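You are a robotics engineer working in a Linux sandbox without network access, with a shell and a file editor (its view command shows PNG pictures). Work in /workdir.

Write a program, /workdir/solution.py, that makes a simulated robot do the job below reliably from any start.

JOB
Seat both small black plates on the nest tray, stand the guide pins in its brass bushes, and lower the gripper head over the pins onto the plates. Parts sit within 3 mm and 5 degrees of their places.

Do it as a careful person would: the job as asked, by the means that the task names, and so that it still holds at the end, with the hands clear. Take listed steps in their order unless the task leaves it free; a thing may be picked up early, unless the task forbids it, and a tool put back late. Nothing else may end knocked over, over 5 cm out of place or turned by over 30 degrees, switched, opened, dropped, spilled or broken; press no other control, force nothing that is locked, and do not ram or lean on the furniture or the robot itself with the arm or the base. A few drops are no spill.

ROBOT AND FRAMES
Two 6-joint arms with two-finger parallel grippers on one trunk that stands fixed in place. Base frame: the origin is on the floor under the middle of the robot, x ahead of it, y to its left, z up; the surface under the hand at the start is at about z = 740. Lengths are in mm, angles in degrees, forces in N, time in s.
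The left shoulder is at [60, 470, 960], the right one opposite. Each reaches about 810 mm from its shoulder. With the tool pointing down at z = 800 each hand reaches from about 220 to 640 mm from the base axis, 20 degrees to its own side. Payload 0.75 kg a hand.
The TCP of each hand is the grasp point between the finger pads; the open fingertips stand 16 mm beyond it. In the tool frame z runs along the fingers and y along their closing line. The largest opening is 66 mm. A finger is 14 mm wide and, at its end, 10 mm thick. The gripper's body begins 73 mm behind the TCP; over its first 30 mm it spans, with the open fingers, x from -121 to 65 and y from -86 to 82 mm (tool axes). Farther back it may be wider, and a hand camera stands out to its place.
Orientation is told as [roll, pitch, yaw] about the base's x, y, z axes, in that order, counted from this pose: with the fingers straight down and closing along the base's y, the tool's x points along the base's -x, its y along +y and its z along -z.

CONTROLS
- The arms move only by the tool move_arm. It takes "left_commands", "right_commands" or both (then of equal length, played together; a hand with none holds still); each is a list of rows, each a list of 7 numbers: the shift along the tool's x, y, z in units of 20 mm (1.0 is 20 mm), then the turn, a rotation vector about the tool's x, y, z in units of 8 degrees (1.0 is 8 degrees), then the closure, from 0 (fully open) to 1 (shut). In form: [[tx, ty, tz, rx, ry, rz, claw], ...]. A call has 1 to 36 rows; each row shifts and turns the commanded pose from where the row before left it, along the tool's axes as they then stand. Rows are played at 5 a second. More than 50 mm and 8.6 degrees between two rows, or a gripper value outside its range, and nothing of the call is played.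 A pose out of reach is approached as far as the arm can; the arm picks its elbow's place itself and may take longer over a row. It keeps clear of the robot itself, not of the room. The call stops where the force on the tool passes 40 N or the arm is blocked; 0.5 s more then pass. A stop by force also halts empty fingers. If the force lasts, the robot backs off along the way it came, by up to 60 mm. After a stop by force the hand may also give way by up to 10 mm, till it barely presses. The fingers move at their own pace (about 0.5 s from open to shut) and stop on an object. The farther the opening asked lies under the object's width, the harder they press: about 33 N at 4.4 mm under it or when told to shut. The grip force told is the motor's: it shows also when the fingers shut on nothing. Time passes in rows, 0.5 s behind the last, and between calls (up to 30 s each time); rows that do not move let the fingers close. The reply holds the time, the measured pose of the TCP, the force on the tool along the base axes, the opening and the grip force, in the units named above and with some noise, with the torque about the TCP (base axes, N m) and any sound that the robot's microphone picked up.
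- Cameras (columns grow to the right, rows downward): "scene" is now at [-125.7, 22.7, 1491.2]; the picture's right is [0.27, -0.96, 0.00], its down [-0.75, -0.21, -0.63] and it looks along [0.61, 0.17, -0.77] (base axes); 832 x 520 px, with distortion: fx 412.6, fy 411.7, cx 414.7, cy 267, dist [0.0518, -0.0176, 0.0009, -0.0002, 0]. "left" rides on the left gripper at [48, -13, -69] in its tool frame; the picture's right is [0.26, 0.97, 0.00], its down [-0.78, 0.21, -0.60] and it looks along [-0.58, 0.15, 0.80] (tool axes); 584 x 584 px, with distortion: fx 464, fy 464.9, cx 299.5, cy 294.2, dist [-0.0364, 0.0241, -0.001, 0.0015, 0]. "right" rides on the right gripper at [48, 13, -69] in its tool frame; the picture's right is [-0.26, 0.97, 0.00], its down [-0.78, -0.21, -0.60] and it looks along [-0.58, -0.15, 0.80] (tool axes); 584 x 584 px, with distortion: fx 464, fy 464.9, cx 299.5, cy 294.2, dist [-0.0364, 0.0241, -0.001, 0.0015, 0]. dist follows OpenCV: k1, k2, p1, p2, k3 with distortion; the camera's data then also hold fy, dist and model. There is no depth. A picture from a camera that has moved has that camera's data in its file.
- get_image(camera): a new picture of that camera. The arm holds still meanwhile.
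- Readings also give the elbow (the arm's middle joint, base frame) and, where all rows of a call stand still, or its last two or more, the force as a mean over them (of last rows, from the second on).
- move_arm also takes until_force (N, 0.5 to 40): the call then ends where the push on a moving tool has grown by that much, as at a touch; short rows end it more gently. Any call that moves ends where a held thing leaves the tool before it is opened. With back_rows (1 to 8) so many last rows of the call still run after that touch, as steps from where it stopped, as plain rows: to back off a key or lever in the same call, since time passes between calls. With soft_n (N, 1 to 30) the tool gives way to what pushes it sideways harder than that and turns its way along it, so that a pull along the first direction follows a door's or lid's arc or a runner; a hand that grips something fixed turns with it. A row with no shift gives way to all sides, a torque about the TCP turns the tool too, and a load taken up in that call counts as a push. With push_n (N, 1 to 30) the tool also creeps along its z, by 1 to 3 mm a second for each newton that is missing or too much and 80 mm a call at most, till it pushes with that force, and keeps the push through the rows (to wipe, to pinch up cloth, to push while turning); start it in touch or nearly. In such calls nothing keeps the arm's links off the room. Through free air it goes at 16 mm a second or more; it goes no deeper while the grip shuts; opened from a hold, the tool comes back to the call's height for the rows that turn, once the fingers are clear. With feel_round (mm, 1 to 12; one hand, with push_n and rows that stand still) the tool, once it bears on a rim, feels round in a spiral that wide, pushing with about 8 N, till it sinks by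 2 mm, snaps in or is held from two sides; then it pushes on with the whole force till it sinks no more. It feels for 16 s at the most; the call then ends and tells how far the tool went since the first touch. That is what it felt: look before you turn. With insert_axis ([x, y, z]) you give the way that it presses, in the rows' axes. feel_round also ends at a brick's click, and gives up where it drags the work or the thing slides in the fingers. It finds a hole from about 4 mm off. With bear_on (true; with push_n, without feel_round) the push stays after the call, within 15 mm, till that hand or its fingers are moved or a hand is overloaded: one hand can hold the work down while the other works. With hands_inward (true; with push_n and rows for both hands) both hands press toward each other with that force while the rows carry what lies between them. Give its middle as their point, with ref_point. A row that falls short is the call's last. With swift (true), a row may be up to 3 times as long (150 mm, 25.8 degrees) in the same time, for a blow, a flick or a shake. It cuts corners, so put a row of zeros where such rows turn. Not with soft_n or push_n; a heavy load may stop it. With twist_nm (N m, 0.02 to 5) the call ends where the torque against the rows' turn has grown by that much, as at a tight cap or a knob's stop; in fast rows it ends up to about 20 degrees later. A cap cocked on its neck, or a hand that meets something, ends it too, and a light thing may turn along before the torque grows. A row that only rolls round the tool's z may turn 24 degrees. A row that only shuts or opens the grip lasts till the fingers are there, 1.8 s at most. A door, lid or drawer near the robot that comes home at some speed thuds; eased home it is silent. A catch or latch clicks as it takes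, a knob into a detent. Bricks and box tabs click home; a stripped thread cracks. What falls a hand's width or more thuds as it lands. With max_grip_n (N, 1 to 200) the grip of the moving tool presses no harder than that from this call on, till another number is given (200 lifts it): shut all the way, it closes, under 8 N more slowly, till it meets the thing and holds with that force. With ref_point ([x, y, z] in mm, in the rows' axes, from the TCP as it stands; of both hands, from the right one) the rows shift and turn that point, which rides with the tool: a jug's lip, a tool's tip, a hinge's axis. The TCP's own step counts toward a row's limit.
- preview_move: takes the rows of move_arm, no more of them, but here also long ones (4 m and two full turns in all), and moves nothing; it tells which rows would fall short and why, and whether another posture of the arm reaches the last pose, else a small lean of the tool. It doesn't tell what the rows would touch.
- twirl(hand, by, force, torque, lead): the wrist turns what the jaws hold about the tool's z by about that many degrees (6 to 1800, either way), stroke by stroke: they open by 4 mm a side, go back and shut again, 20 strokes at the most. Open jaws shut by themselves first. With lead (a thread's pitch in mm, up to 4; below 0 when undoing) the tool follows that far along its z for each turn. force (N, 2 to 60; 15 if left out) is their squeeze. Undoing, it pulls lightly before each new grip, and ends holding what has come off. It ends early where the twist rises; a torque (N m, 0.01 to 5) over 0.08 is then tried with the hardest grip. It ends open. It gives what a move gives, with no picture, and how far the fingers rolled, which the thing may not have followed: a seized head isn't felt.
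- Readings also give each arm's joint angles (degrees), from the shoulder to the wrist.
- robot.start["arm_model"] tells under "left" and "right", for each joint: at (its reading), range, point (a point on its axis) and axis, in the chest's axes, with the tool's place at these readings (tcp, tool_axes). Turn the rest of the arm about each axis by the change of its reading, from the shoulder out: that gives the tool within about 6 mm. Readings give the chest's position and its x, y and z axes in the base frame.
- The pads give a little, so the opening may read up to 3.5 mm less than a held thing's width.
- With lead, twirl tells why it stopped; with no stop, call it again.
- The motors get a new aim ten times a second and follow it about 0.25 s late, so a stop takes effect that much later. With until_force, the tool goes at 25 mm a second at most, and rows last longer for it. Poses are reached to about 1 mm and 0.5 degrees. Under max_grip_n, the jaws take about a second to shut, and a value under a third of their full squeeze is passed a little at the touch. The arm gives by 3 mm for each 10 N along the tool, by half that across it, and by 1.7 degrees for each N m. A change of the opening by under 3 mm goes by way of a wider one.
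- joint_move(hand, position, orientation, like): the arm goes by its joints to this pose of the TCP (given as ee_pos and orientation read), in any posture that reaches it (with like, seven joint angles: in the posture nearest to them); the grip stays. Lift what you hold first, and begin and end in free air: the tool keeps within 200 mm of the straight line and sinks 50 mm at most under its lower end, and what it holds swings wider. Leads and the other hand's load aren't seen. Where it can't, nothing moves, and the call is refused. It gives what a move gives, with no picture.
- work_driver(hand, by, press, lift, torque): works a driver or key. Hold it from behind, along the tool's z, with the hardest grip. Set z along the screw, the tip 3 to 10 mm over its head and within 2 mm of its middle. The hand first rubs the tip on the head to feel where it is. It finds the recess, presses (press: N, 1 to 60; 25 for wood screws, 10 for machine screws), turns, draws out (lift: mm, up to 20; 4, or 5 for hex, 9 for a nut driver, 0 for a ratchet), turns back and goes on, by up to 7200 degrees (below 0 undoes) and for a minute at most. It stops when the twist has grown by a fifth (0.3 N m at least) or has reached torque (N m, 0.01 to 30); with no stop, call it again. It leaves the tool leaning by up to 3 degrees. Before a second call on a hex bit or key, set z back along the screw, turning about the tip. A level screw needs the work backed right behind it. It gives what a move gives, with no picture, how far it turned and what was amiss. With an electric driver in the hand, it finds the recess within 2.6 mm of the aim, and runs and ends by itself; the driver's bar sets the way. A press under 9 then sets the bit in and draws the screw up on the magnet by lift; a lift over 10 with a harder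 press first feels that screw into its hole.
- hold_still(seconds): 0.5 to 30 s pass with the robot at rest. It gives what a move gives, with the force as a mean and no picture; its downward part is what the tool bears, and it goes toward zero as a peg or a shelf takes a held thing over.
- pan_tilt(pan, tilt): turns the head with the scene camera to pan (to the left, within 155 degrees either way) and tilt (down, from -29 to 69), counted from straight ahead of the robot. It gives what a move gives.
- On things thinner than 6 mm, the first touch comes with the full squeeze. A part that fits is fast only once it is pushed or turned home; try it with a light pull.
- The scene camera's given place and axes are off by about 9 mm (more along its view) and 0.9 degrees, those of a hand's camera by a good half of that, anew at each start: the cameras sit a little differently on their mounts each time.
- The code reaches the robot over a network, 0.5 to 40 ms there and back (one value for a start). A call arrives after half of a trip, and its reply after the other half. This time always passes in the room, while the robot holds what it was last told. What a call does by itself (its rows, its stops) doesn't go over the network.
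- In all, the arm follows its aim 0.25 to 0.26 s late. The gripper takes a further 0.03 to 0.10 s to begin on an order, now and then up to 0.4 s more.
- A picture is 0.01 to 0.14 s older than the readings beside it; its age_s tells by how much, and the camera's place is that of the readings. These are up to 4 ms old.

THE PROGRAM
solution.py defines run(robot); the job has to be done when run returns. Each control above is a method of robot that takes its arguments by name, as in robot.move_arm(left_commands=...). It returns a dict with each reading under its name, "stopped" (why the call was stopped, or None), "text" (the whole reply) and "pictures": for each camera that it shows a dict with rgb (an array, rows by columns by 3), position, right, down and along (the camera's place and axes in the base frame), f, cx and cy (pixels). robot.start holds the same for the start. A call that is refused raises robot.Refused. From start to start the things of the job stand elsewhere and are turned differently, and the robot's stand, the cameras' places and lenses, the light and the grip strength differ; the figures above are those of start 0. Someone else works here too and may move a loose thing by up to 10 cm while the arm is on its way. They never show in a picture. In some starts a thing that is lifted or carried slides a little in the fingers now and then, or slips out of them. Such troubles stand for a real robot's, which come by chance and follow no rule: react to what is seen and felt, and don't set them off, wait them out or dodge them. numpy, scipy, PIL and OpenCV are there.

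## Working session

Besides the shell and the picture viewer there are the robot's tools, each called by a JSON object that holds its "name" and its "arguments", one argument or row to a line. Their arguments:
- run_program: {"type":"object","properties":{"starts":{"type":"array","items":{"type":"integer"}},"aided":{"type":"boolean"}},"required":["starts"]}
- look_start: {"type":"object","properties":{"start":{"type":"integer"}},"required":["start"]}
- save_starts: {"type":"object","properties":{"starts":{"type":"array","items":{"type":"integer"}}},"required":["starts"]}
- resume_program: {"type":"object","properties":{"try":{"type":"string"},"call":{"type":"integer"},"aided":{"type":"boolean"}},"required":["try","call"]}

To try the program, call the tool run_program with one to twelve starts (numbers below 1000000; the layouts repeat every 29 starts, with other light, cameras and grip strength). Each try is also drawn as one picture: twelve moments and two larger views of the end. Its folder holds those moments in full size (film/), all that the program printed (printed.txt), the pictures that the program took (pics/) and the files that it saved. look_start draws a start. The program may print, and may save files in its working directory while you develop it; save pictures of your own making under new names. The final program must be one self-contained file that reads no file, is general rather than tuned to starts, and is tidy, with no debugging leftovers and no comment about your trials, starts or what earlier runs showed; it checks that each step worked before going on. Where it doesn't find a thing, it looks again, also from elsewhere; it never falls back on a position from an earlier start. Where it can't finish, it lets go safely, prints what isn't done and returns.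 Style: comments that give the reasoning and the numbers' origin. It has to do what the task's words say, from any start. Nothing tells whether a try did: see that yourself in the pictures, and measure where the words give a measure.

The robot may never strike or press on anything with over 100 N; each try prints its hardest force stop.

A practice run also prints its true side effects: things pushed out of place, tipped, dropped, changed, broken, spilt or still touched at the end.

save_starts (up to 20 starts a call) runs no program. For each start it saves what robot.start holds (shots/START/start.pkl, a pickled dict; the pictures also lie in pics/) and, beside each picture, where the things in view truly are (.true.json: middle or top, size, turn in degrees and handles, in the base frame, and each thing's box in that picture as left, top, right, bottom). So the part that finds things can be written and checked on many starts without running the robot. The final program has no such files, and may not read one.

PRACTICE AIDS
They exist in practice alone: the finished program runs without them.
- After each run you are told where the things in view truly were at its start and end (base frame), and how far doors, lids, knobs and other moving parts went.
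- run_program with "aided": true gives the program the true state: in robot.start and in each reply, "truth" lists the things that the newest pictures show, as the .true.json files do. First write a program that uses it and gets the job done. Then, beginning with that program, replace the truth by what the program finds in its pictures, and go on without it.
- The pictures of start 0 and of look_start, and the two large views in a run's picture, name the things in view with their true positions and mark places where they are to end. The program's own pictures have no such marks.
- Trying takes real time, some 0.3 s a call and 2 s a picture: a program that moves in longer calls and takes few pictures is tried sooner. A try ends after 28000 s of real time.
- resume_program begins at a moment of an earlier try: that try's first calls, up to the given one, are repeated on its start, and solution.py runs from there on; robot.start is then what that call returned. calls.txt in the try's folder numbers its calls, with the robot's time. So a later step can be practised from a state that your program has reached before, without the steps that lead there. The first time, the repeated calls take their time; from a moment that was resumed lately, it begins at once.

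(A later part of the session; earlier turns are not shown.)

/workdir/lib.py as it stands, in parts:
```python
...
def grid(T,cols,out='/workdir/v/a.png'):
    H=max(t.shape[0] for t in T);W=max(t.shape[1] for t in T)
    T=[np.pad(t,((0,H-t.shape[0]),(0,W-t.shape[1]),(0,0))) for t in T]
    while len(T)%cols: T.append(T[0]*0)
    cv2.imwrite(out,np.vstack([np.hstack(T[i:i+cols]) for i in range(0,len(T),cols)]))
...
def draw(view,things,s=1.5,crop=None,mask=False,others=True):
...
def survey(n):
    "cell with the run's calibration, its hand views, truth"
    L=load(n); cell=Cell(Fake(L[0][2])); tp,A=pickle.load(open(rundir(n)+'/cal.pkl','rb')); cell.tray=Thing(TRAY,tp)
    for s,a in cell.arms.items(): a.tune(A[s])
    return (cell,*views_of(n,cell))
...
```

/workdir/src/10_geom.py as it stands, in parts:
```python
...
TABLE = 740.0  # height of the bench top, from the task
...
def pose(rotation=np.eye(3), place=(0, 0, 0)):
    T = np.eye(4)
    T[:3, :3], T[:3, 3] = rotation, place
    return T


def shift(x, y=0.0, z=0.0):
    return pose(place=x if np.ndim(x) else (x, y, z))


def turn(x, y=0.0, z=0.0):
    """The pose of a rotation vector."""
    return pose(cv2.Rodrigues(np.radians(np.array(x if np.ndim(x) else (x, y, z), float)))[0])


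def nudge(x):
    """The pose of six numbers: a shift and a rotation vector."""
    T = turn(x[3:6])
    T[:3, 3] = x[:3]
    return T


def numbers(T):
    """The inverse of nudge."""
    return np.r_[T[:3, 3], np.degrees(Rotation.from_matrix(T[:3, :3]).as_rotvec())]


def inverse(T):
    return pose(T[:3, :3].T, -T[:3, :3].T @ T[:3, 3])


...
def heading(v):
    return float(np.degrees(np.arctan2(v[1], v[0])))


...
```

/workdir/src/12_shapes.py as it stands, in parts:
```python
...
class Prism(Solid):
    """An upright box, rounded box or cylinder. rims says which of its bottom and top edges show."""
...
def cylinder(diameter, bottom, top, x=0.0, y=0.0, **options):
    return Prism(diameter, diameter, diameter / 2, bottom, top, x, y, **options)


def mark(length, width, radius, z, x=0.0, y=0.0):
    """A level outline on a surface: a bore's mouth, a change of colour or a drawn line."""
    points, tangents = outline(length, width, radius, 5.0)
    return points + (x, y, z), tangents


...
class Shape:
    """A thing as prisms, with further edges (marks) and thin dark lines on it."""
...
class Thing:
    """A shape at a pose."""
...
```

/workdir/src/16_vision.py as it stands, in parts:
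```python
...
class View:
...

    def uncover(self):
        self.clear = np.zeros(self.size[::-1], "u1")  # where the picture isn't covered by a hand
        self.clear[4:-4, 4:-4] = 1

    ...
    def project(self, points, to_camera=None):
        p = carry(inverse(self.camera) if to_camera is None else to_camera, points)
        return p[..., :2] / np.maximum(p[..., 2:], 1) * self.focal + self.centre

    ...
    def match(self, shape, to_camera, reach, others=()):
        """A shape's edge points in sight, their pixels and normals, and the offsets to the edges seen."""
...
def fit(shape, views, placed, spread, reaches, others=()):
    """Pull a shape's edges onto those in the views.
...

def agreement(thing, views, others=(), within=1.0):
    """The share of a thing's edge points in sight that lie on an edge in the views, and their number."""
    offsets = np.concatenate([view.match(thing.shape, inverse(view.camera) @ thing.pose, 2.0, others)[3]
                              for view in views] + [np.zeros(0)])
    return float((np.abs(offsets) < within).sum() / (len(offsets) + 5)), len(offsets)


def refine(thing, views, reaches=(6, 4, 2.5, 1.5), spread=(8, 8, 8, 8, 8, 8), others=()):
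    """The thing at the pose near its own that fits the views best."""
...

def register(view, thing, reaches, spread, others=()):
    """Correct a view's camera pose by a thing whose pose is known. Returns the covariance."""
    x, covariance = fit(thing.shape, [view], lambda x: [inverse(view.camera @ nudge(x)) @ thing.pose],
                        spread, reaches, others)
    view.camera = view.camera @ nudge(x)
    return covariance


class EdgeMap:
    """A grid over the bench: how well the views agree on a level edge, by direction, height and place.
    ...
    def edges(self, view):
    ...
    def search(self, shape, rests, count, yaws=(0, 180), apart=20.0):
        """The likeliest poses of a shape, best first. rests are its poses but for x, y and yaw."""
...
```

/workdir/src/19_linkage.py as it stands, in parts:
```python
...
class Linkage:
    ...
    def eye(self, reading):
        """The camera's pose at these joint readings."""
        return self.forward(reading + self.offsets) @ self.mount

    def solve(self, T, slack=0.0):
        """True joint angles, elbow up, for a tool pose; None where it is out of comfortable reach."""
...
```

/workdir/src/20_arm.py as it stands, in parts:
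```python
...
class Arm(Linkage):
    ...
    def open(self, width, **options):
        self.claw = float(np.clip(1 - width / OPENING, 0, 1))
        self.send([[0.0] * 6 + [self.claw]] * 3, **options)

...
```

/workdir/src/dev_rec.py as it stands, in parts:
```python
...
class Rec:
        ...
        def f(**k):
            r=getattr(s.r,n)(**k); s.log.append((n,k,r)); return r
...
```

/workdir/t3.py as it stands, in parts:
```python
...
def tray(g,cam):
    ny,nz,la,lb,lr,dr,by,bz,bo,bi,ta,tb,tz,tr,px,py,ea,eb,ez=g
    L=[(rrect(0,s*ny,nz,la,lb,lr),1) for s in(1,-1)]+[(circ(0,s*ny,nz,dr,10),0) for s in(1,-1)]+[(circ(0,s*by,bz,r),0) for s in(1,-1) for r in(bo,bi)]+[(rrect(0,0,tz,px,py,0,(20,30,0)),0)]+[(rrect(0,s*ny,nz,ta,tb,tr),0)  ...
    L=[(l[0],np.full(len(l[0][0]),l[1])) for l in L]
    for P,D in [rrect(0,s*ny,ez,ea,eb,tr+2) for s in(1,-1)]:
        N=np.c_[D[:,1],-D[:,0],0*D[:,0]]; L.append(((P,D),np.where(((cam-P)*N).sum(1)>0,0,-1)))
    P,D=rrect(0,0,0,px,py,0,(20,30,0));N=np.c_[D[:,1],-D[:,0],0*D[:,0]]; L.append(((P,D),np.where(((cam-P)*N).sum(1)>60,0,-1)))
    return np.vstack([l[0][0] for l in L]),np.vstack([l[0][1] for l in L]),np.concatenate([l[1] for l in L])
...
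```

View /workdir/v/a.png

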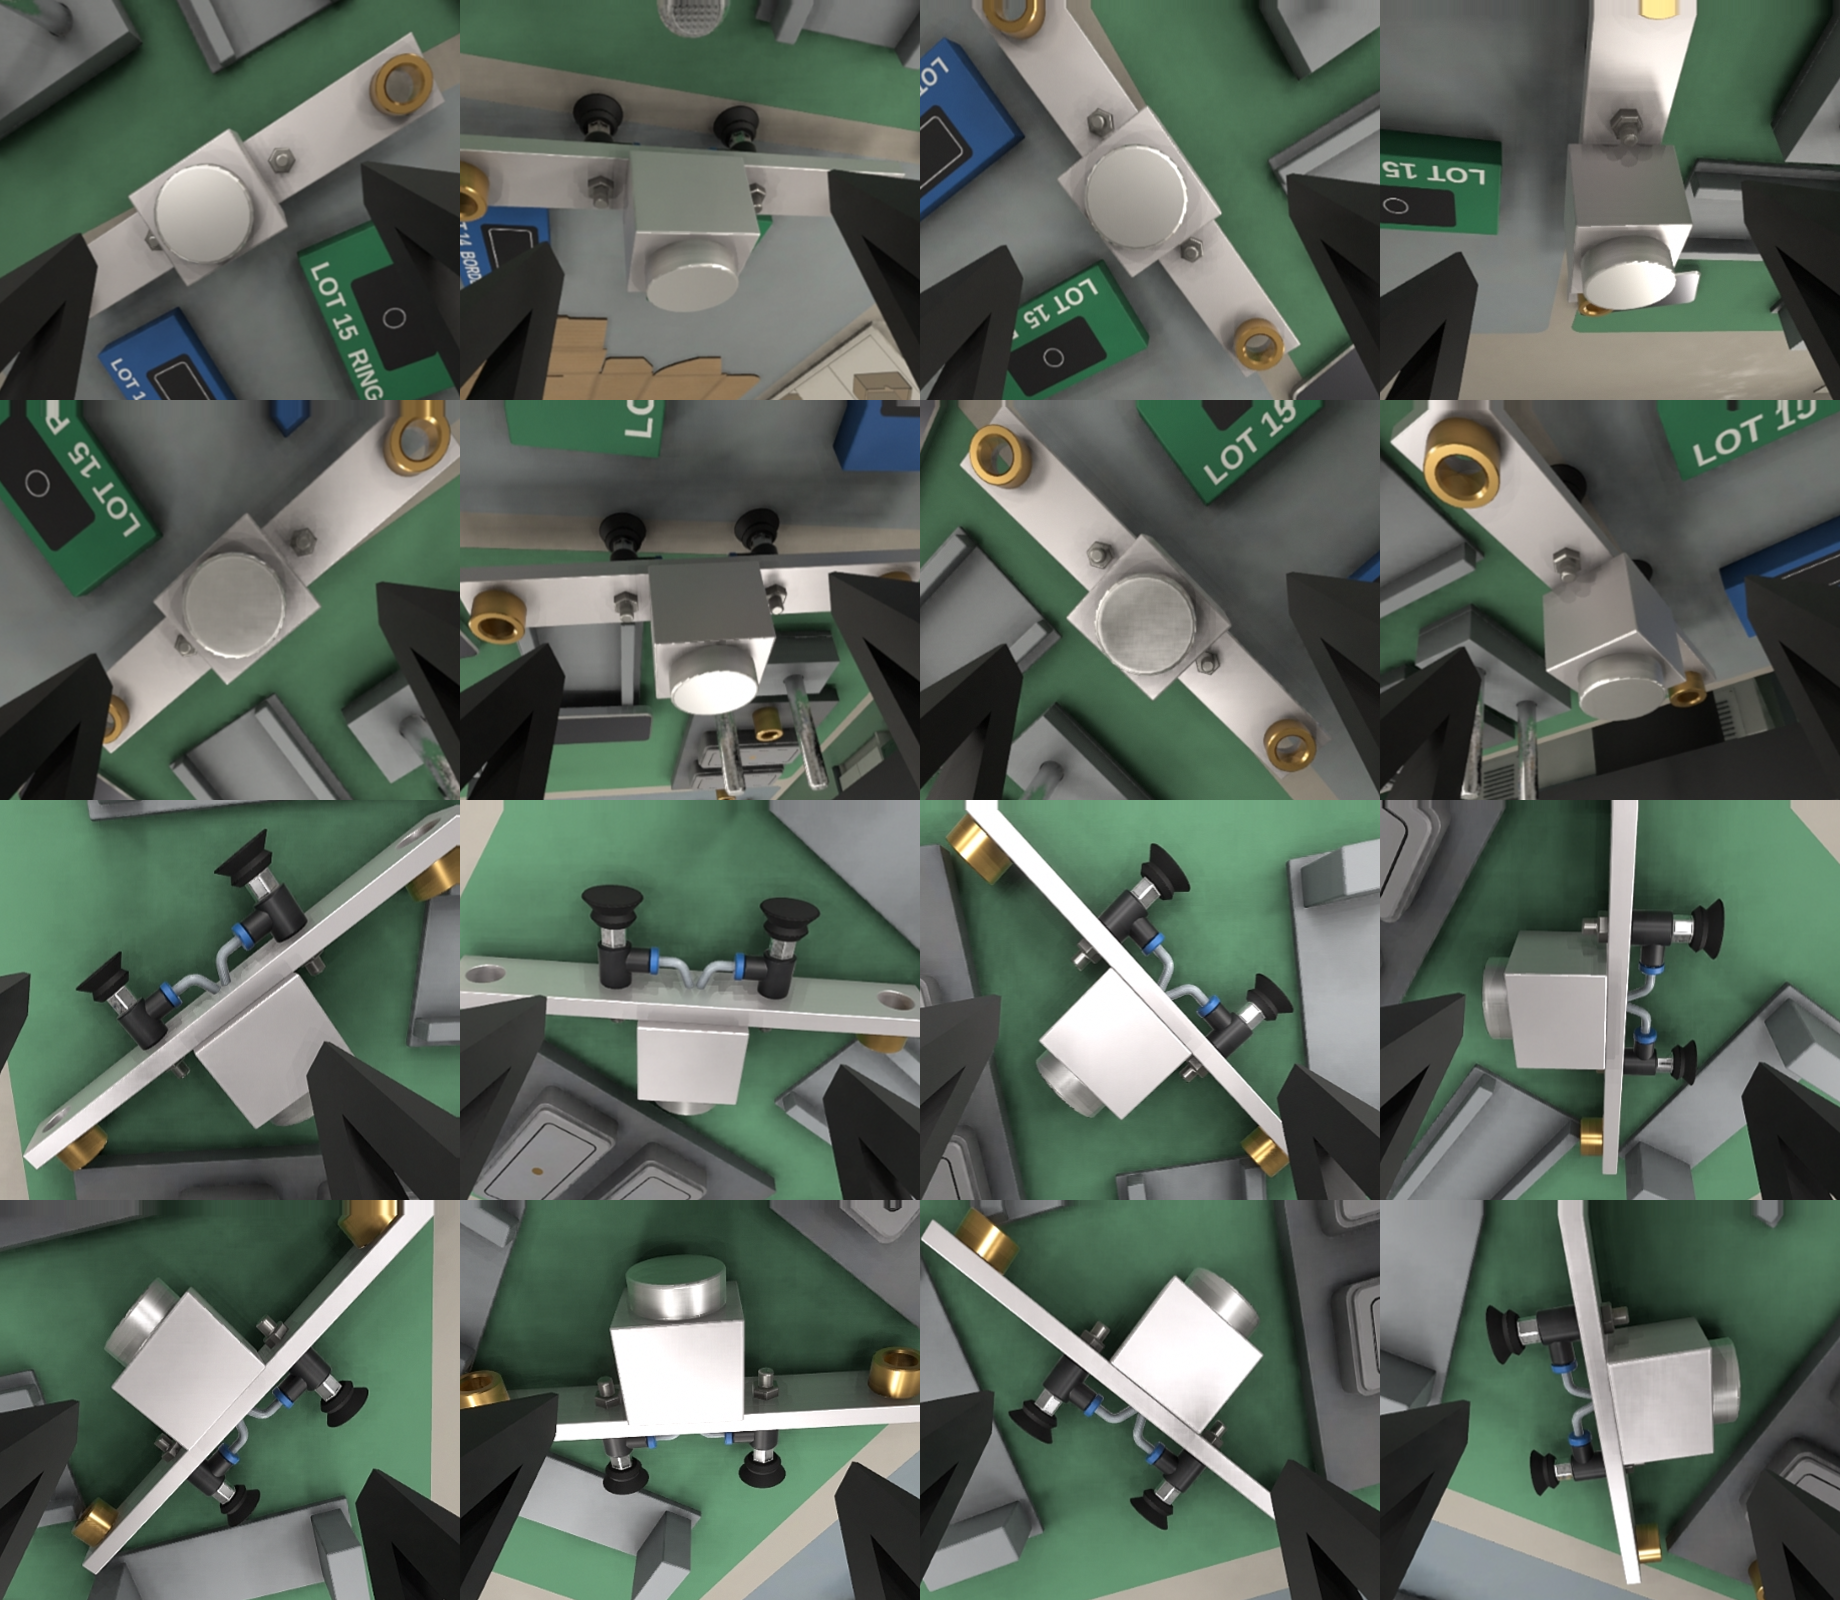

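```bash
cd /workdir && cat > fitshape.py <<'E'
from lib import *
def fitshape(build,P,insts,reaches=(6,4,3,2,1.5,1.5),sd=3,fixed=()):
    "P dict; insts list of [views,pose,others]"
    keys=[k for k in P if k not in fixed]; p0=np.array([P[k] for k in keys],float); p=p0.copy(); n=len(keys)
    mk=lambda p:build(**{**P,**dict(zip(keys,p))})
    for reach in reaches:
        S=mk(p); SP=[mk(p+1e-4*e) for e in np.eye(n)]; J=[];R=[]; nv=sum(len(i[0]) for i in insts); N=n+6*len(insts)+2*nv; iv=0
        for ii,(V,T,others) in enumerate(insts):
            for v in V:
                iv+=1; C=inverse(v.camera)@T; eye=inverse(C)[:3,3]; pts,uv,nr,off=v.match(S,C,reach,others); ok=np.isfinite(off)
                if not ok.any(): continue
                pts,uv,nr,off=pts[ok],uv[ok],nr[ok],off[ok]; j=np.zeros((len(pts),N))
                for k,s in enumerate(SP):
                    E=s.edges(eye)[0]; d=np.linalg.norm(pts[:,None]-E,axis=2); m=d.argmin(1); good=d.min(1)<1e-2
                    j[:,k]=((v.project(E[m],C)-uv)*nr).sum(1)/1e-4*good
                for k,e in enumerate(np.eye(6)): j[:,n+6*ii+k]=((v.project(pts,C@nudge(1e-3*e))-uv)*nr).sum(1)/1e-3
                j[:,n+6*len(insts)+2*iv-2:n+6*len(insts)+2*iv]=nr
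                J.append(j);R.append(off)
        J=np.vstack(J);R=np.concatenate(R); pr=np.r_[np.full(n,sd),np.full(6*len(insts),10),np.full(2*nv,1.)]**-2.; x0=np.r_[p-p0,np.zeros(N-n)]; x=np.zeros(N)
        for w in reach*np.array([.6,.6,.35,.25,.25]):
            W=1/(1+((J@x-R)/w)**2)**2; H=J.T@(J*W[:,None])+np.diag(pr); x=np.linalg.solve(H,J.T@(W*R)-pr*x0)
        p=p+x[:n]; iv=0
        for ii,I in enumerate(insts):
            I[1]=I[1]@nudge(x[n+6*ii:n+6*ii+6])
            for v in I[0]: v.centre=v.centre+x[n+6*len(insts)+2*iv:][:2]*.7; iv+=1
    s=np.sqrt(np.diag(np.linalg.inv(H)))
    print(' '.join('%s=%.1f(%.1f)'%(k,a,b) for k,a,b in zip(keys,p,s))); return mk(p)
def get(tr,name): return [t for t in tr if t['name']==name]
def show(S,insts,cols,s=1.0,size=(460,400),pick=slice(None)):
    T=[]
    for V,P,o in insts:
        for v in V[pick]:
            t=Thing(S,P); im=draw(v,[t],s); T.append(cv2.getRectSubPix(im,tuple(int(a*s) for a in size),tuple(map(float,v.project(t.middle)*s))))
    grid(T,cols)
E
cat > t24.py <<'E'
from fitshape import *
def head(L,W,b0,b1,B,BW,k0,K,k1,bx,bd,bt,bi,cs,cx,cd,c0,c1,sd,s0):
    return Shape('head',[Prism(L,W,0,b0,b1),Prism(B,BW,0,b1,k0),cylinder(K,k0,k1,rims='top')]+[cylinder(bd,b1,bt,x=x,rims='top',spacing=3) for x in(-bx,bx)]
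      +[cylinder(cd,c0,c1,x=x,rims='bottom',spacing=3) for x in(-cx,cx)]+[cylinder(sd,s0,b0,x=x,rims='') for x in(-cx,cx)],
      marks=[mark(bi,bi,bi/2,bt,x=x) for x in(-bx,bx)]+[mark(cs,cs,cs/2,b0,x=x) for x in(-bx,bx)])
P=dict(L=196,W=30,b0=36.2,b1=42.1,B=40.1,BW=40.1,k0=80.3,K=30.2,k1=91,bx=84,bd=20.2,bt=52,bi=14,cs=16,cx=32,cd=22,c0=0,c1=2.5,sd=12,s0=19)
I=[]
for n in('14.25','14.26'):
    cell,V,tr=survey(n); t=get(tr,'gripper head')[0]; c=np.array(t['centre']); V=V[12:20]; S=head(**P)
    m=EdgeMap(V,c-(130,130,c[2]-736),c+(130,130,840-c[2])); F=m.search(S,[shift(0,0,TABLE),shift(0,0,TABLE+20)@turn(90,0,0)],2,(0,360)); f=refine(F[0],V); print(f.score,numbers(f.pose),f.middle,c)
    I.append([V,f.pose,()])
S=fitshape(head,P,I,fixed=('c0','c1','s0')); print([ (numbers(i[1])) for i in I]); show(S,I,4,pick=slice(0,8,2),s=1.2)
E
python t24.py
```

```text
0.45320197044334976 [ 391.51 -108.63  739.87   -0.93   -0.47 -174.59] [ 391.98 -108.36  785.36] [ 396. -110.  785.]
0.3639883833494676 [473.57  90.77 759.74  81.51 -43.05 -43.24] [436.11  64.95 760.31] [440.  68. 760.]
L=196.0(0.2) W=29.7(0.1) b0=33.9(0.1) b1=41.6(0.1) B=43.8(0.1) BW=39.7(0.1) k0=79.7(0.1) K=33.7(0.1) k1=90.7(0.1) bx=84.1(0.1) bd=21.0(0.1) bt=53.6(0.1) bi=14.7(0.1) cs=15.7(0.4) cx=32.1(0.1) cd=21.6(0.1) sd=12.1(0.2)
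[array([ 390.97, -107.92,  739.89,   -0.33,    0.08, -174.67]), array([473.12,  90.57, 759.54,  82.4 , -42.15, -42.23])]
```

View /workdir/v/a.png

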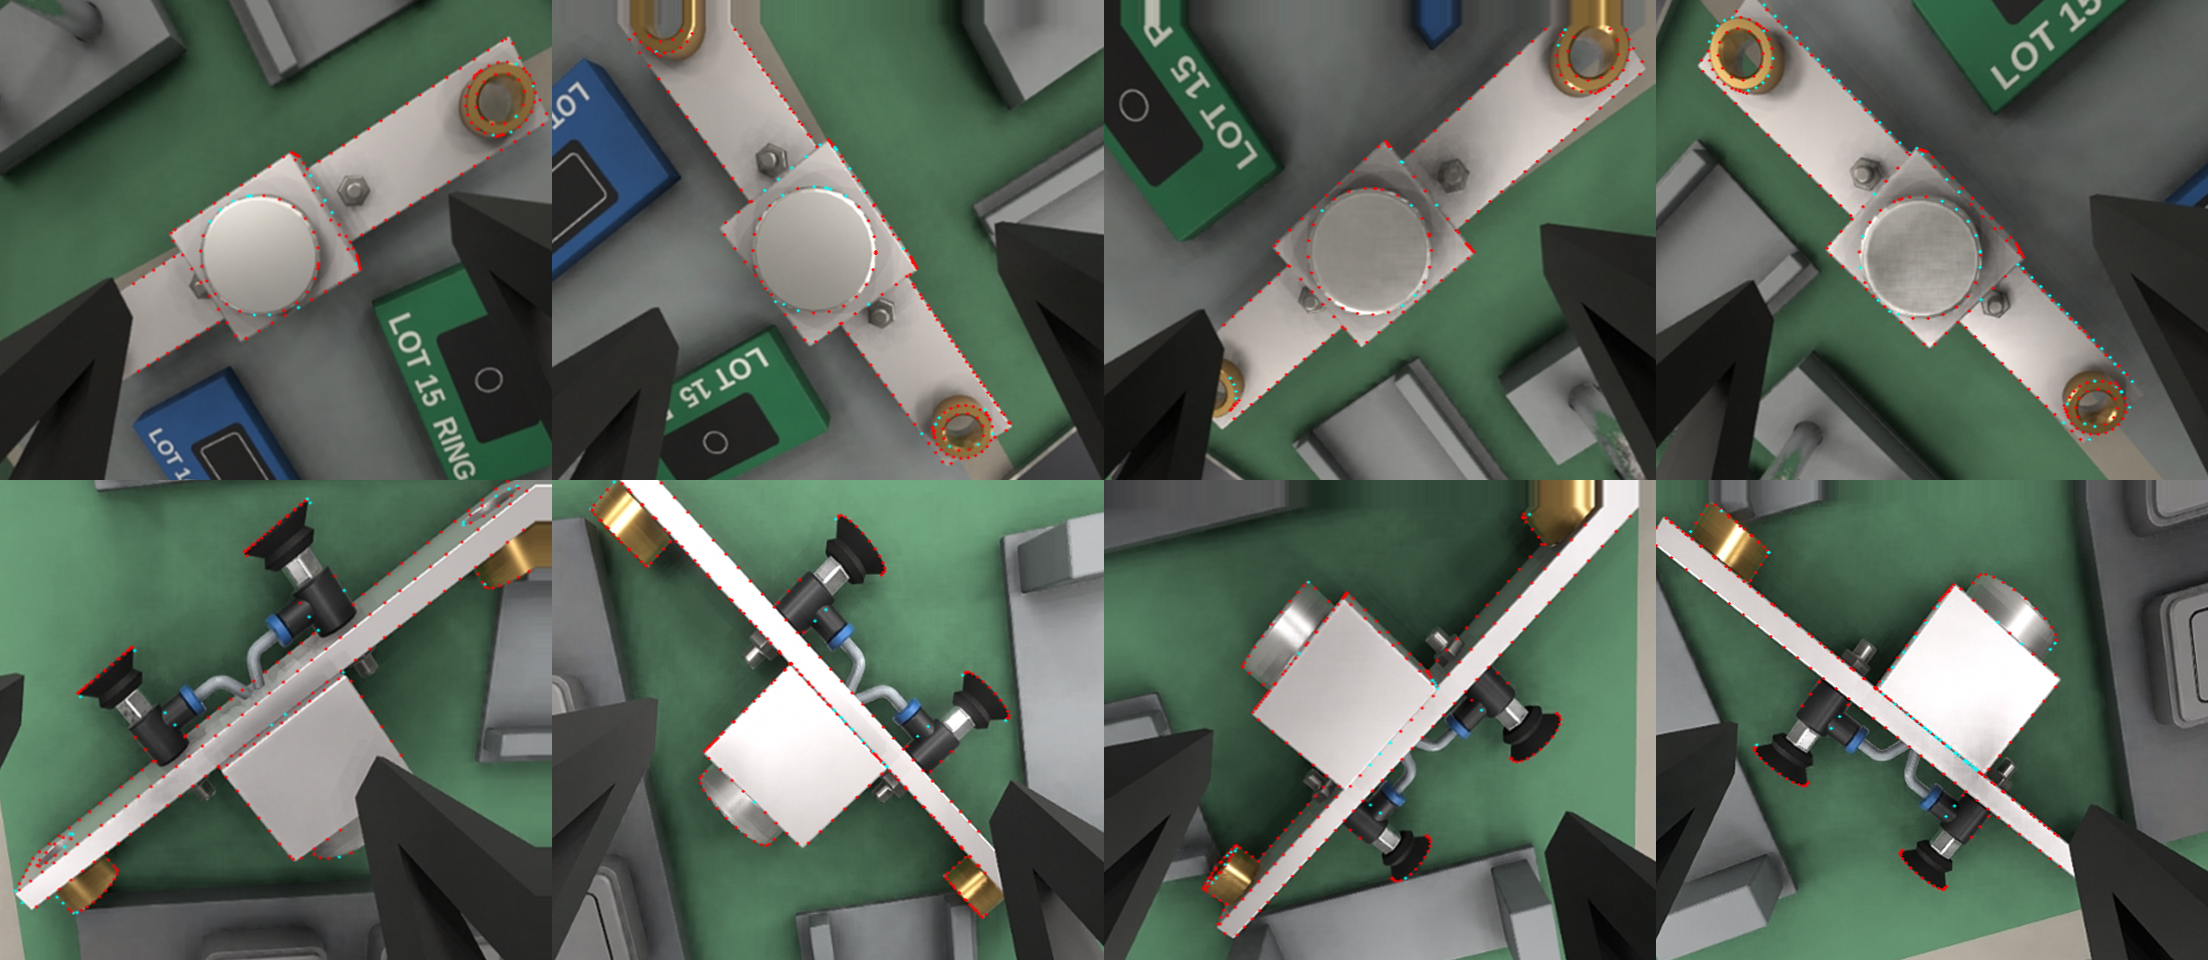

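```bash
cd /workdir && cat > t24.py <<'E'
from fitshape import *
D={n:survey(n) for n in('14.25','14.26')}
def inst(n,name,k,sl,S,rests,dz=0,cnt=1):
    cell,V,tr=D[n]; t=get(tr,name)[k]; c=np.array(t['centre']); V=V[sl]
    m=EdgeMap(V,c-(110,110,c[2]-736),c+(110,110,845-c[2])); F=m.search(S,rests,4); F=[f for f in F if np.linalg.norm(f.middle-c)<15] or [Thing(S,shift(c-S.middle)@turn(0,0,t['yaw']))]; f=refine(F[0],V); print(name,round(f.score,2),f.middle,c,heading(f.pose[:3,0]),t['yaw']); return [V,f.pose,()]
Z=[shift(0,0,TABLE)]
def plate(L,W,r,h,l,w,ri,h0): return Shape('plate',[Prism(L,W,r,h0,h)],marks=[mark(l,w,ri,h)])
P=dict(L=92,W=46,r=6,h=8,l=89,w=43,ri=4.6,h0=0)
I=[inst(n,'small black plate',k,slice(20+2*k,22+2*k),plate(**P),Z+[shift(0,0,TABLE+16)]) for n in D for k in(0,1)]
S=fitshape(plate,P,I,fixed=('h',)); print([i[1][2,3] for i in I]); show(S,I,4,s=1.6,size=(280,250)); os.rename('v/a.png','v/b.png')
def block(L,W,h,px,d,hd,top,td,ch): return Shape('block',[Prism(L,W,0,0,h)]+[cylinder(d,h,top-ch,x=x,rims='') for x in(-px,px)],marks=[mark(hd,hd,hd/2,h,x=x) for x in(-px,px)]+[mark(td,td,td/2,top,x=x) for x in(-px,px)])
P=dict(L=100,W=40,h=25,px=25,d=12,hd=15,top=99,td=9,ch=1.5)
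I=[inst(n,'pin block',0,slice(24,28),block(**P),Z) for n in D]
S=fitshape(block,P,I,fixed=('ch',)); show(S,I,4,s=1.3,size=(340,340))
E
python t24.py
```

```text
small black plate 0.38 [450.22  59.15 761.7 ] [452.  58. 760.] -0.1534936672239028 -89.0
small black plate 0.73 [539.64 -53.08 743.01] [545. -56. 744.] 105.53979341356784 16.0
small black plate 0.55 [ 580.51 -101.65  741.48] [584. -98. 744.] 170.41121111546767 -99.0
small black plate 0.55 [ 417.97 -216.16  743.09] [ 423. -212.  744.] 18.401176359887643 -72.0
L=90.3(0.2) W=44.2(0.1) r=5.0(0.3) l=90.4(0.2) w=44.2(0.1) ri=5.0(0.3) h0=-3.3(0.2)
[np.float64(756.0446620752023), np.float64(738.106783729446), np.float64(739.3847619992237), np.float64(738.7603617947884)]
pin block 0.08 [342.61  -9.64 752.38] [342. -11. 752.] -88.23951480464629 -88.0
pin block 0.07 [ 313.54 -124.3   752.54] [ 313. -125.  752.] -92.0285425535492 -92.0
L=96.4(0.6) W=39.4(0.5) h=26.9(0.5) px=25.0(0.1) d=12.0(0.3) hd=12.1(0.5) top=100.2(0.7) td=9.7(0.4)
```

View /workdir/v/b.png

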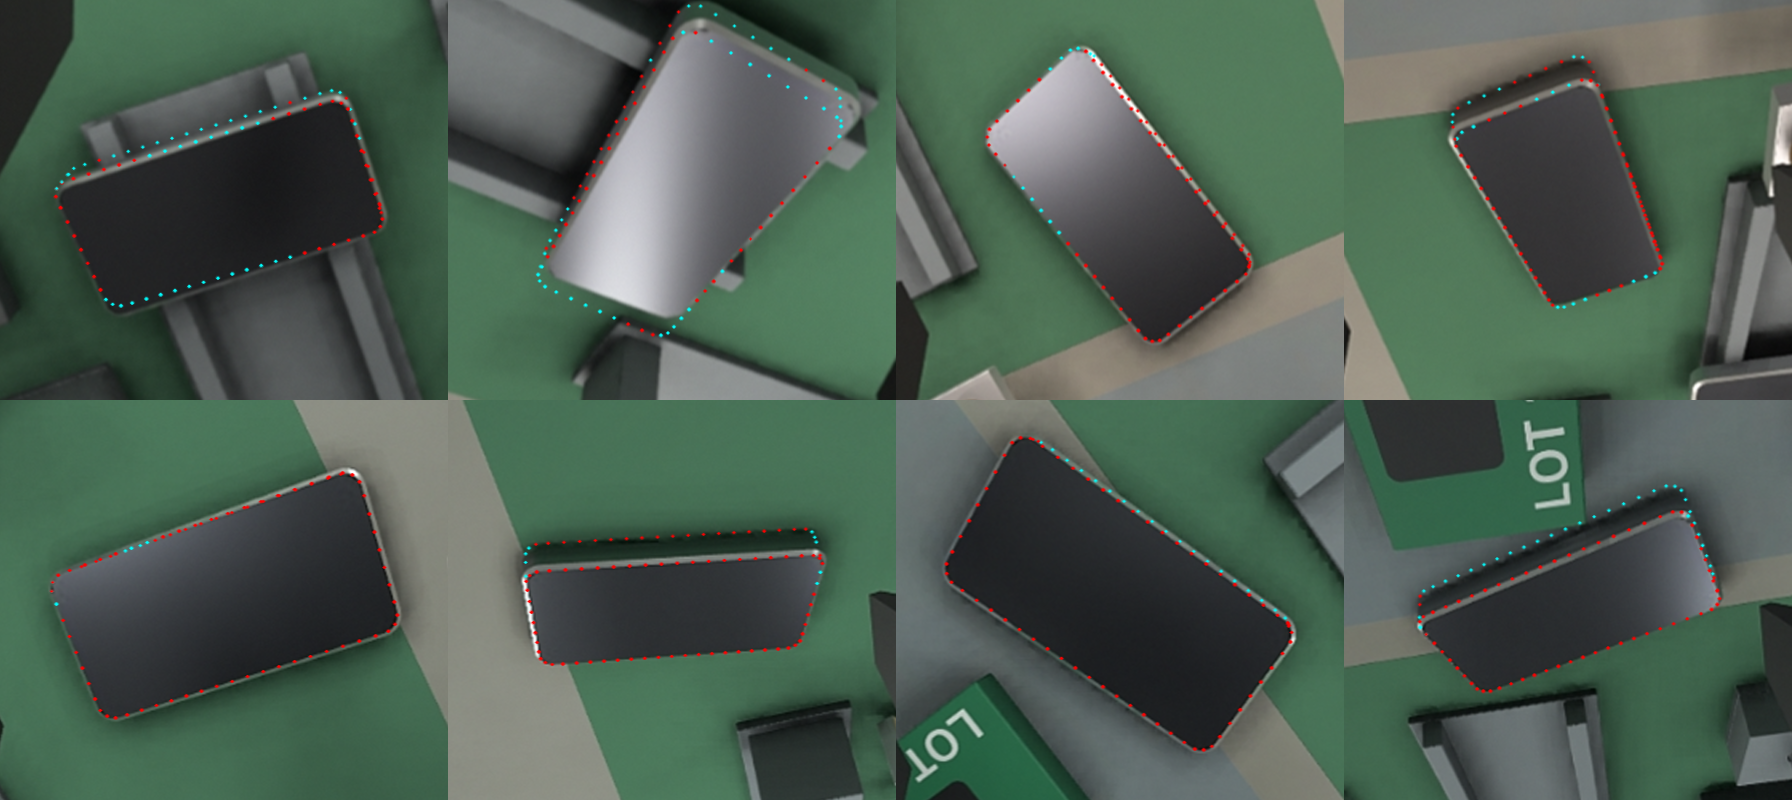

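View /workdir/v/a.png

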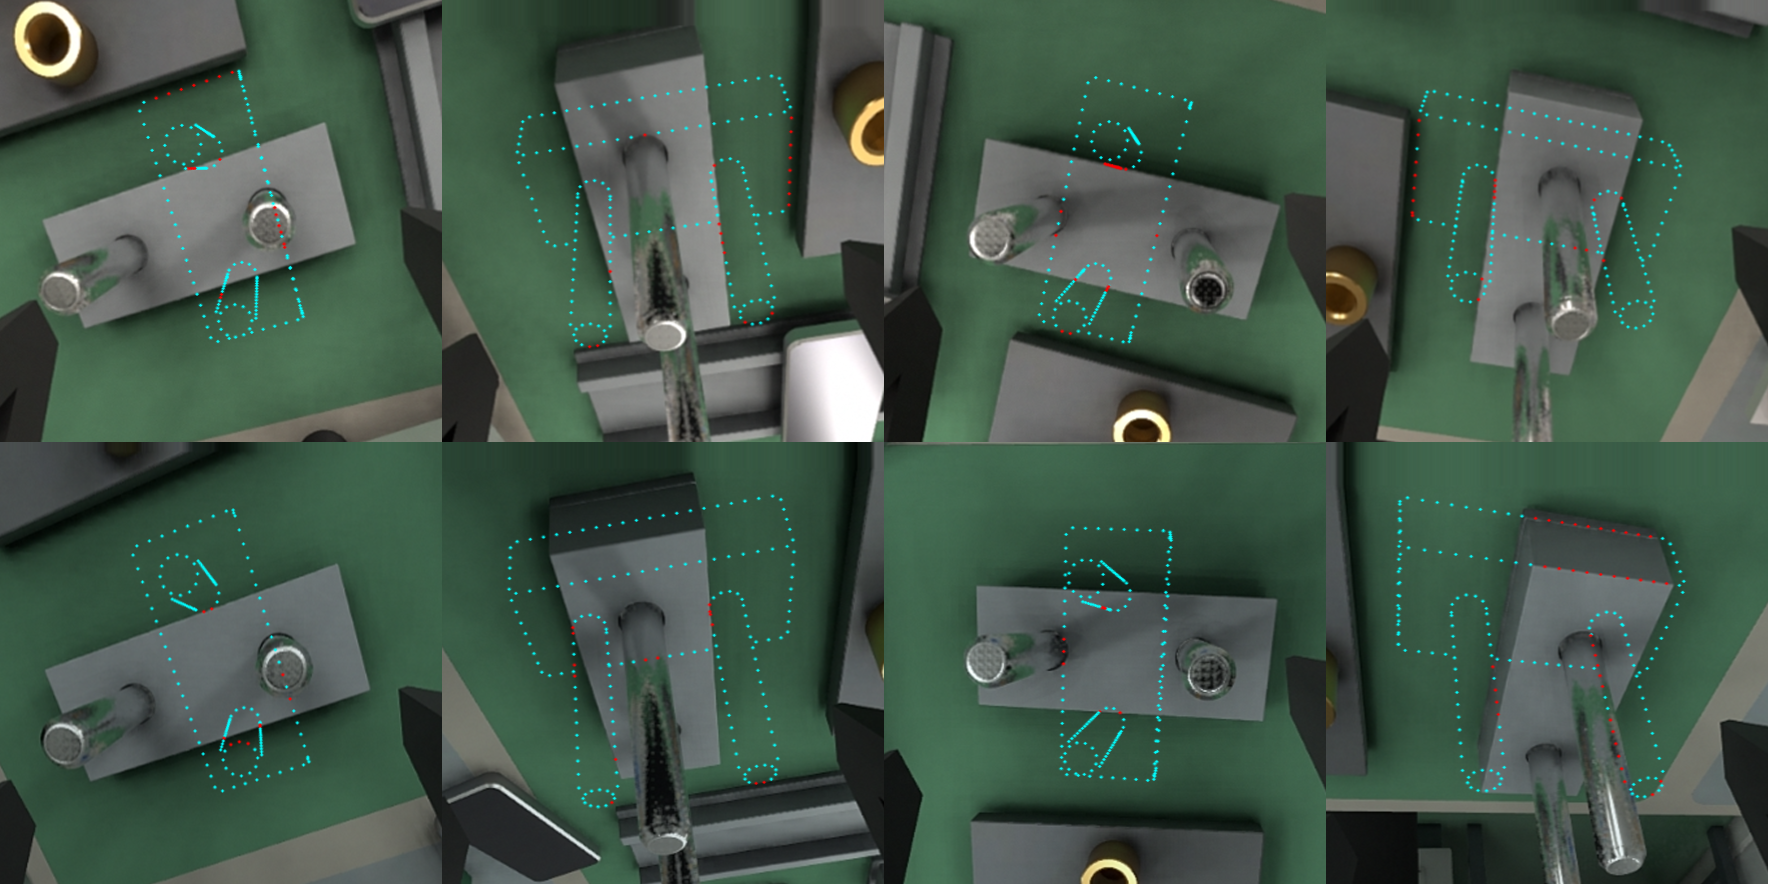

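```bash
cd /workdir && cat > t25.py <<'E'
from fitshape import *
D={n:survey(n) for n in('14.25','14.26')}
T=[]
for n,k,i in(('14.25',0,21),('14.25',1,23),('14.26',0,21),('14.26',1,23),('14.26',1,22),('14.25',0,20)):
    cell,V,tr=D[n]; c=np.array(get(tr,'small black plate')[k]['centre'])+(-4,0,0); v=V[i]
    im=cv2.getRectSubPix(v.rgb[...,::-1].copy(),(200,150),tuple(map(float,v.project(c)-(0,25)))); T.append(cv2.resize((255*(im/255.)**.6).astype('u1'),None,fx=3.2,fy=3.2,interpolation=cv2.INTER_CUBIC))
grid(T,3)
E
python t25.py
```

```text
(no output)
```

View /workdir/v/a.png

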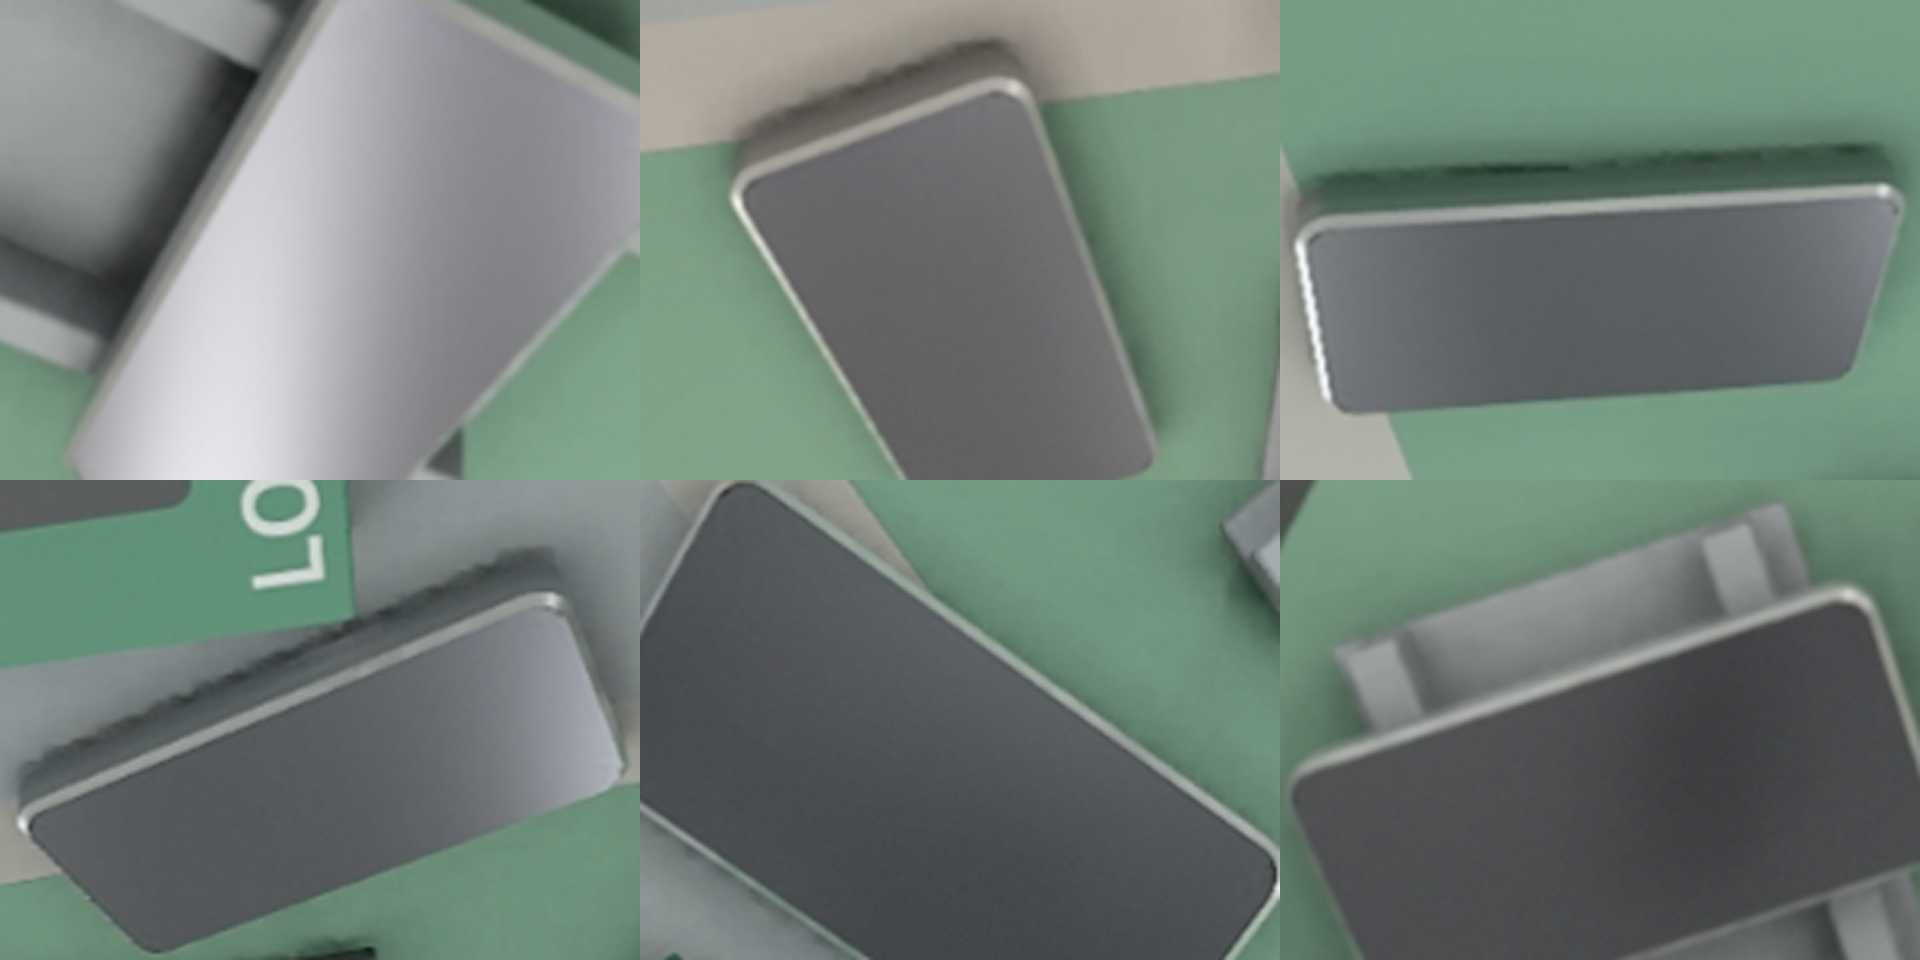

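```bash
cd /workdir && python - <<'E'
s=open('src/16_vision.py').read()
i=s.index('def agreement('); j=s.index('def register(')
s=s[:i]+'''def agreement(thing, views, others=()):
    """The share of a thing's edge points in sight that lie on an edge in the views, and their number."""
    offsets = np.concatenate([view.match(thing.shape, inverse(view.camera) @ thing.pose, 2.0, others)[3]
                              for view in views] + [np.zeros(0)])
    return float((np.abs(offsets) < 1).sum() / (len(offsets) + 5)), len(offsets)


def refine(thing, views, reaches=(6, 4, 2.5, 1.5), spread=(8, 8, 8, 8, 8, 8), others=()):
    """The thing at the pose near its own that fits the views best.

    Of several views each may be aimed a little off, as the joint readings are rounded.
    """
    pivot, slack = shift(thing.middle), [0.15, 0.15] * len(views) if len(views) > 1 else []

    def moved(x):
        return pivot @ nudge(x) @ inverse(pivot) @ thing.pose

    def cameras(x):
        return [view.camera @ turn(*x[6 + 2 * i:8 + 2 * i], 0) if slack else view.camera for i, view in enumerate(views)]

    x, covariance = fit(thing.shape, views, lambda x: [inverse(camera) @ moved(x) for camera in cameras(x)],
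                        [*spread, *slack], reaches, others)
    found = Thing(thing.shape, moved(x))
    found.score, found.support = agreement(found, [view.at(camera) for view, camera in zip(views, cameras(x))], others)
    found.doubt = np.sqrt(np.diag(covariance))[:6]
    return found


'''+s[j:]
s=s.replace('''    def uncover(self):''','''    def at(self, camera):
        view = copy.copy(self)
        view.camera = camera
        return view

    def uncover(self):''')
open('src/16_vision.py','w').write(s)
E
cat > t24.py <<'E'
from fitshape import *
D={n:survey(n) for n in('14.25','14.26')}
def inst(n,name,k,sl,S,dy=0,z=None):
    cell,V,tr=D[n]; t=get(tr,name)[k]; c=np.array(t['centre'])+(cell.tray.middle-get(tr,'nest tray')[0]['centre'])*(1,1,0); V=V[sl]
    f=Thing(S,shift(c[0],c[1],t['foot_top_z'][0])@turn(0,0,t['yaw']+dy)); f=refine(f,V,(12,8,5,3,2),(5,5,.5,.2,.2,3)); f=refine(f,V,(2,1.5)); print(name,round(f.score,2),f.middle,c,heading(f.pose[:3,0]),t['yaw']); return [V,f.pose,()]
def plate(L,W,r,h,l,w,ri,h0): return Shape('plate',[Prism(L,W,r,0,h0,rims='top',spacing=4),Prism(l,w,ri,h0,h,rims='top',spacing=4)])
P=dict(L=92,W=46,r=6,h=8,l=89.5,w=43.5,ri=4.8,h0=6.5)
I=[inst(n,'small black plate',k,slice(20+2*k,22+2*k),plate(**P),90) for n in D for k in(0,1)]
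S=fitshape(plate,P,I,fixed=('h',),reaches=(2,1.5,1.5,1.5)); print([i[1][2,3] for i in I]); show(S,I,4,s=1.5,size=(280,230)); os.rename('v/a.png','v/b.png')
def block(L,W,h,px,d,hd,top,td,ch): return Shape('block',[Prism(L,W,0,0,h)]+[cylinder(d,h,top-ch,x=x,rims='') for x in(-px,px)],marks=[mark(hd,hd,hd/2,h,x=x) for x in(-px,px)]+[mark(td,td,td/2,top,x=x) for x in(-px,px)])
P=dict(L=100,W=40,h=25,px=25,d=12,hd=15,top=99,td=9,ch=1.5)
I=[inst(n,'pin block',0,slice(24,28),block(**P),90) for n in D]
S=fitshape(block,P,I,fixed=('ch',),reaches=(3,2,1.5)); show(S,I[:1],4,s=1.2,size=(350,340)); os.rename('v/a.png','v/c.png')
def stand(L,W,h,px,pl,pw,top): return Shape('stand',[Prism(L,W,0,0,h,rims='top')]+[Prism(pl,pw,0,h,top,x=x,rims='top') for x in(-px,px)])
P=dict(L=140,W=48,h=8,px=58,pl=16,pw=40,top=42)
I=[inst(n,'parking stand',0,slice(28,30),stand(**P)) for n in D]
S=fitshape(stand,P,I,reaches=(10,8,6,4,3,2,1.5)); show(S,I,4,s=1.2,size=(350,300)); os.rename('v/a.png','v/d.png')
def rest(L,W,h,py,pl,pw,top): return Shape('rest',[Prism(L,W,0,0,h,rims='top')]+[Prism(pl,pw,0,h,top,y=y,rims='top') for y in(-py,py)])
P=dict(L=150,W=75,h=5,py=28,pl=150,pw=8,top=16)
I=[inst(n,'ribbed rest',0,slice(30,32),rest(**P)) for n in D]
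S=fitshape(rest,P,I,reaches=(8,6,4,3,2,1.5)); show(S,I,4,s=1.2,size=(350,300))
grid([cv2.imread(f'v/{k}.png') for k in 'cda'],1)
E
python t24.py
```

```text
small black plate 0.3 [447.83  57.83 759.7 ] [445.31  59.41 760.  ] 1.042513776839235 -89.0
small black plate 0.84 [539.56 -52.89 743.1 ] [538.31 -54.59 744.  ] 105.77640048196245 16.0
small black plate 0.49 [ 581.2  -102.05  744.79] [ 580.15 -101.16  744.  ] -9.55147122319527 -99.0
small black plate 0.94 [ 417.8  -215.95  744.66] [ 419.15 -215.16  744.  ] 17.411622684074672 -72.0
L=92.5(0.2) W=46.3(0.1) r=6.3(0.3) l=89.8(0.2) w=43.6(0.1) ri=4.8(0.3) h0=6.9(0.1)
[np.float64(756.8238956074357), np.float64(738.5134879441089), np.float64(739.9342600771779), np.float64(739.8714134029258)]
pin block 0.77 [336.12  -9.18 788.32] [335.31  -9.59 752.  ] 2.527119070543701 -88.0
pin block 0.76 [ 307.96 -127.98  788.56] [ 309.15 -128.16  752.  ] -2.2390769455668833 -92.0
L=99.8(0.1) W=39.9(0.1) h=24.7(0.2) px=25.0(0.0) d=11.8(0.1) hd=13.6(0.1) top=99.0(0.2) td=9.2(0.1)
parking stand 0.16 [547.3  146.3  760.03] [548.31 146.41 761.  ] -89.84119721260421 -90.0
parking stand 0.54 [533.75  48.36 760.51] [534.15  49.84 761.  ] -86.3189075907738 -86.0
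L=140.3(0.3) W=47.7(0.1) h=6.3(2.0) px=57.9(0.1) pl=15.6(0.1) pw=39.5(0.2) top=43.7(2.0)
ribbed rest 0.59 [447.28  20.03 746.14] [445.31  19.41 748.  ] -89.01184293800362 -89.0
ribbed rest 0.75 [450.44 -88.44 745.87] [451.15 -88.16 748.  ] -90.45906109591581 -90.0
L=150.2(0.5) W=74.9(0.2) h=4.3(2.0) py=28.1(0.1) pl=149.8(0.5) pw=7.5(0.1) top=16.7(2.0)
```

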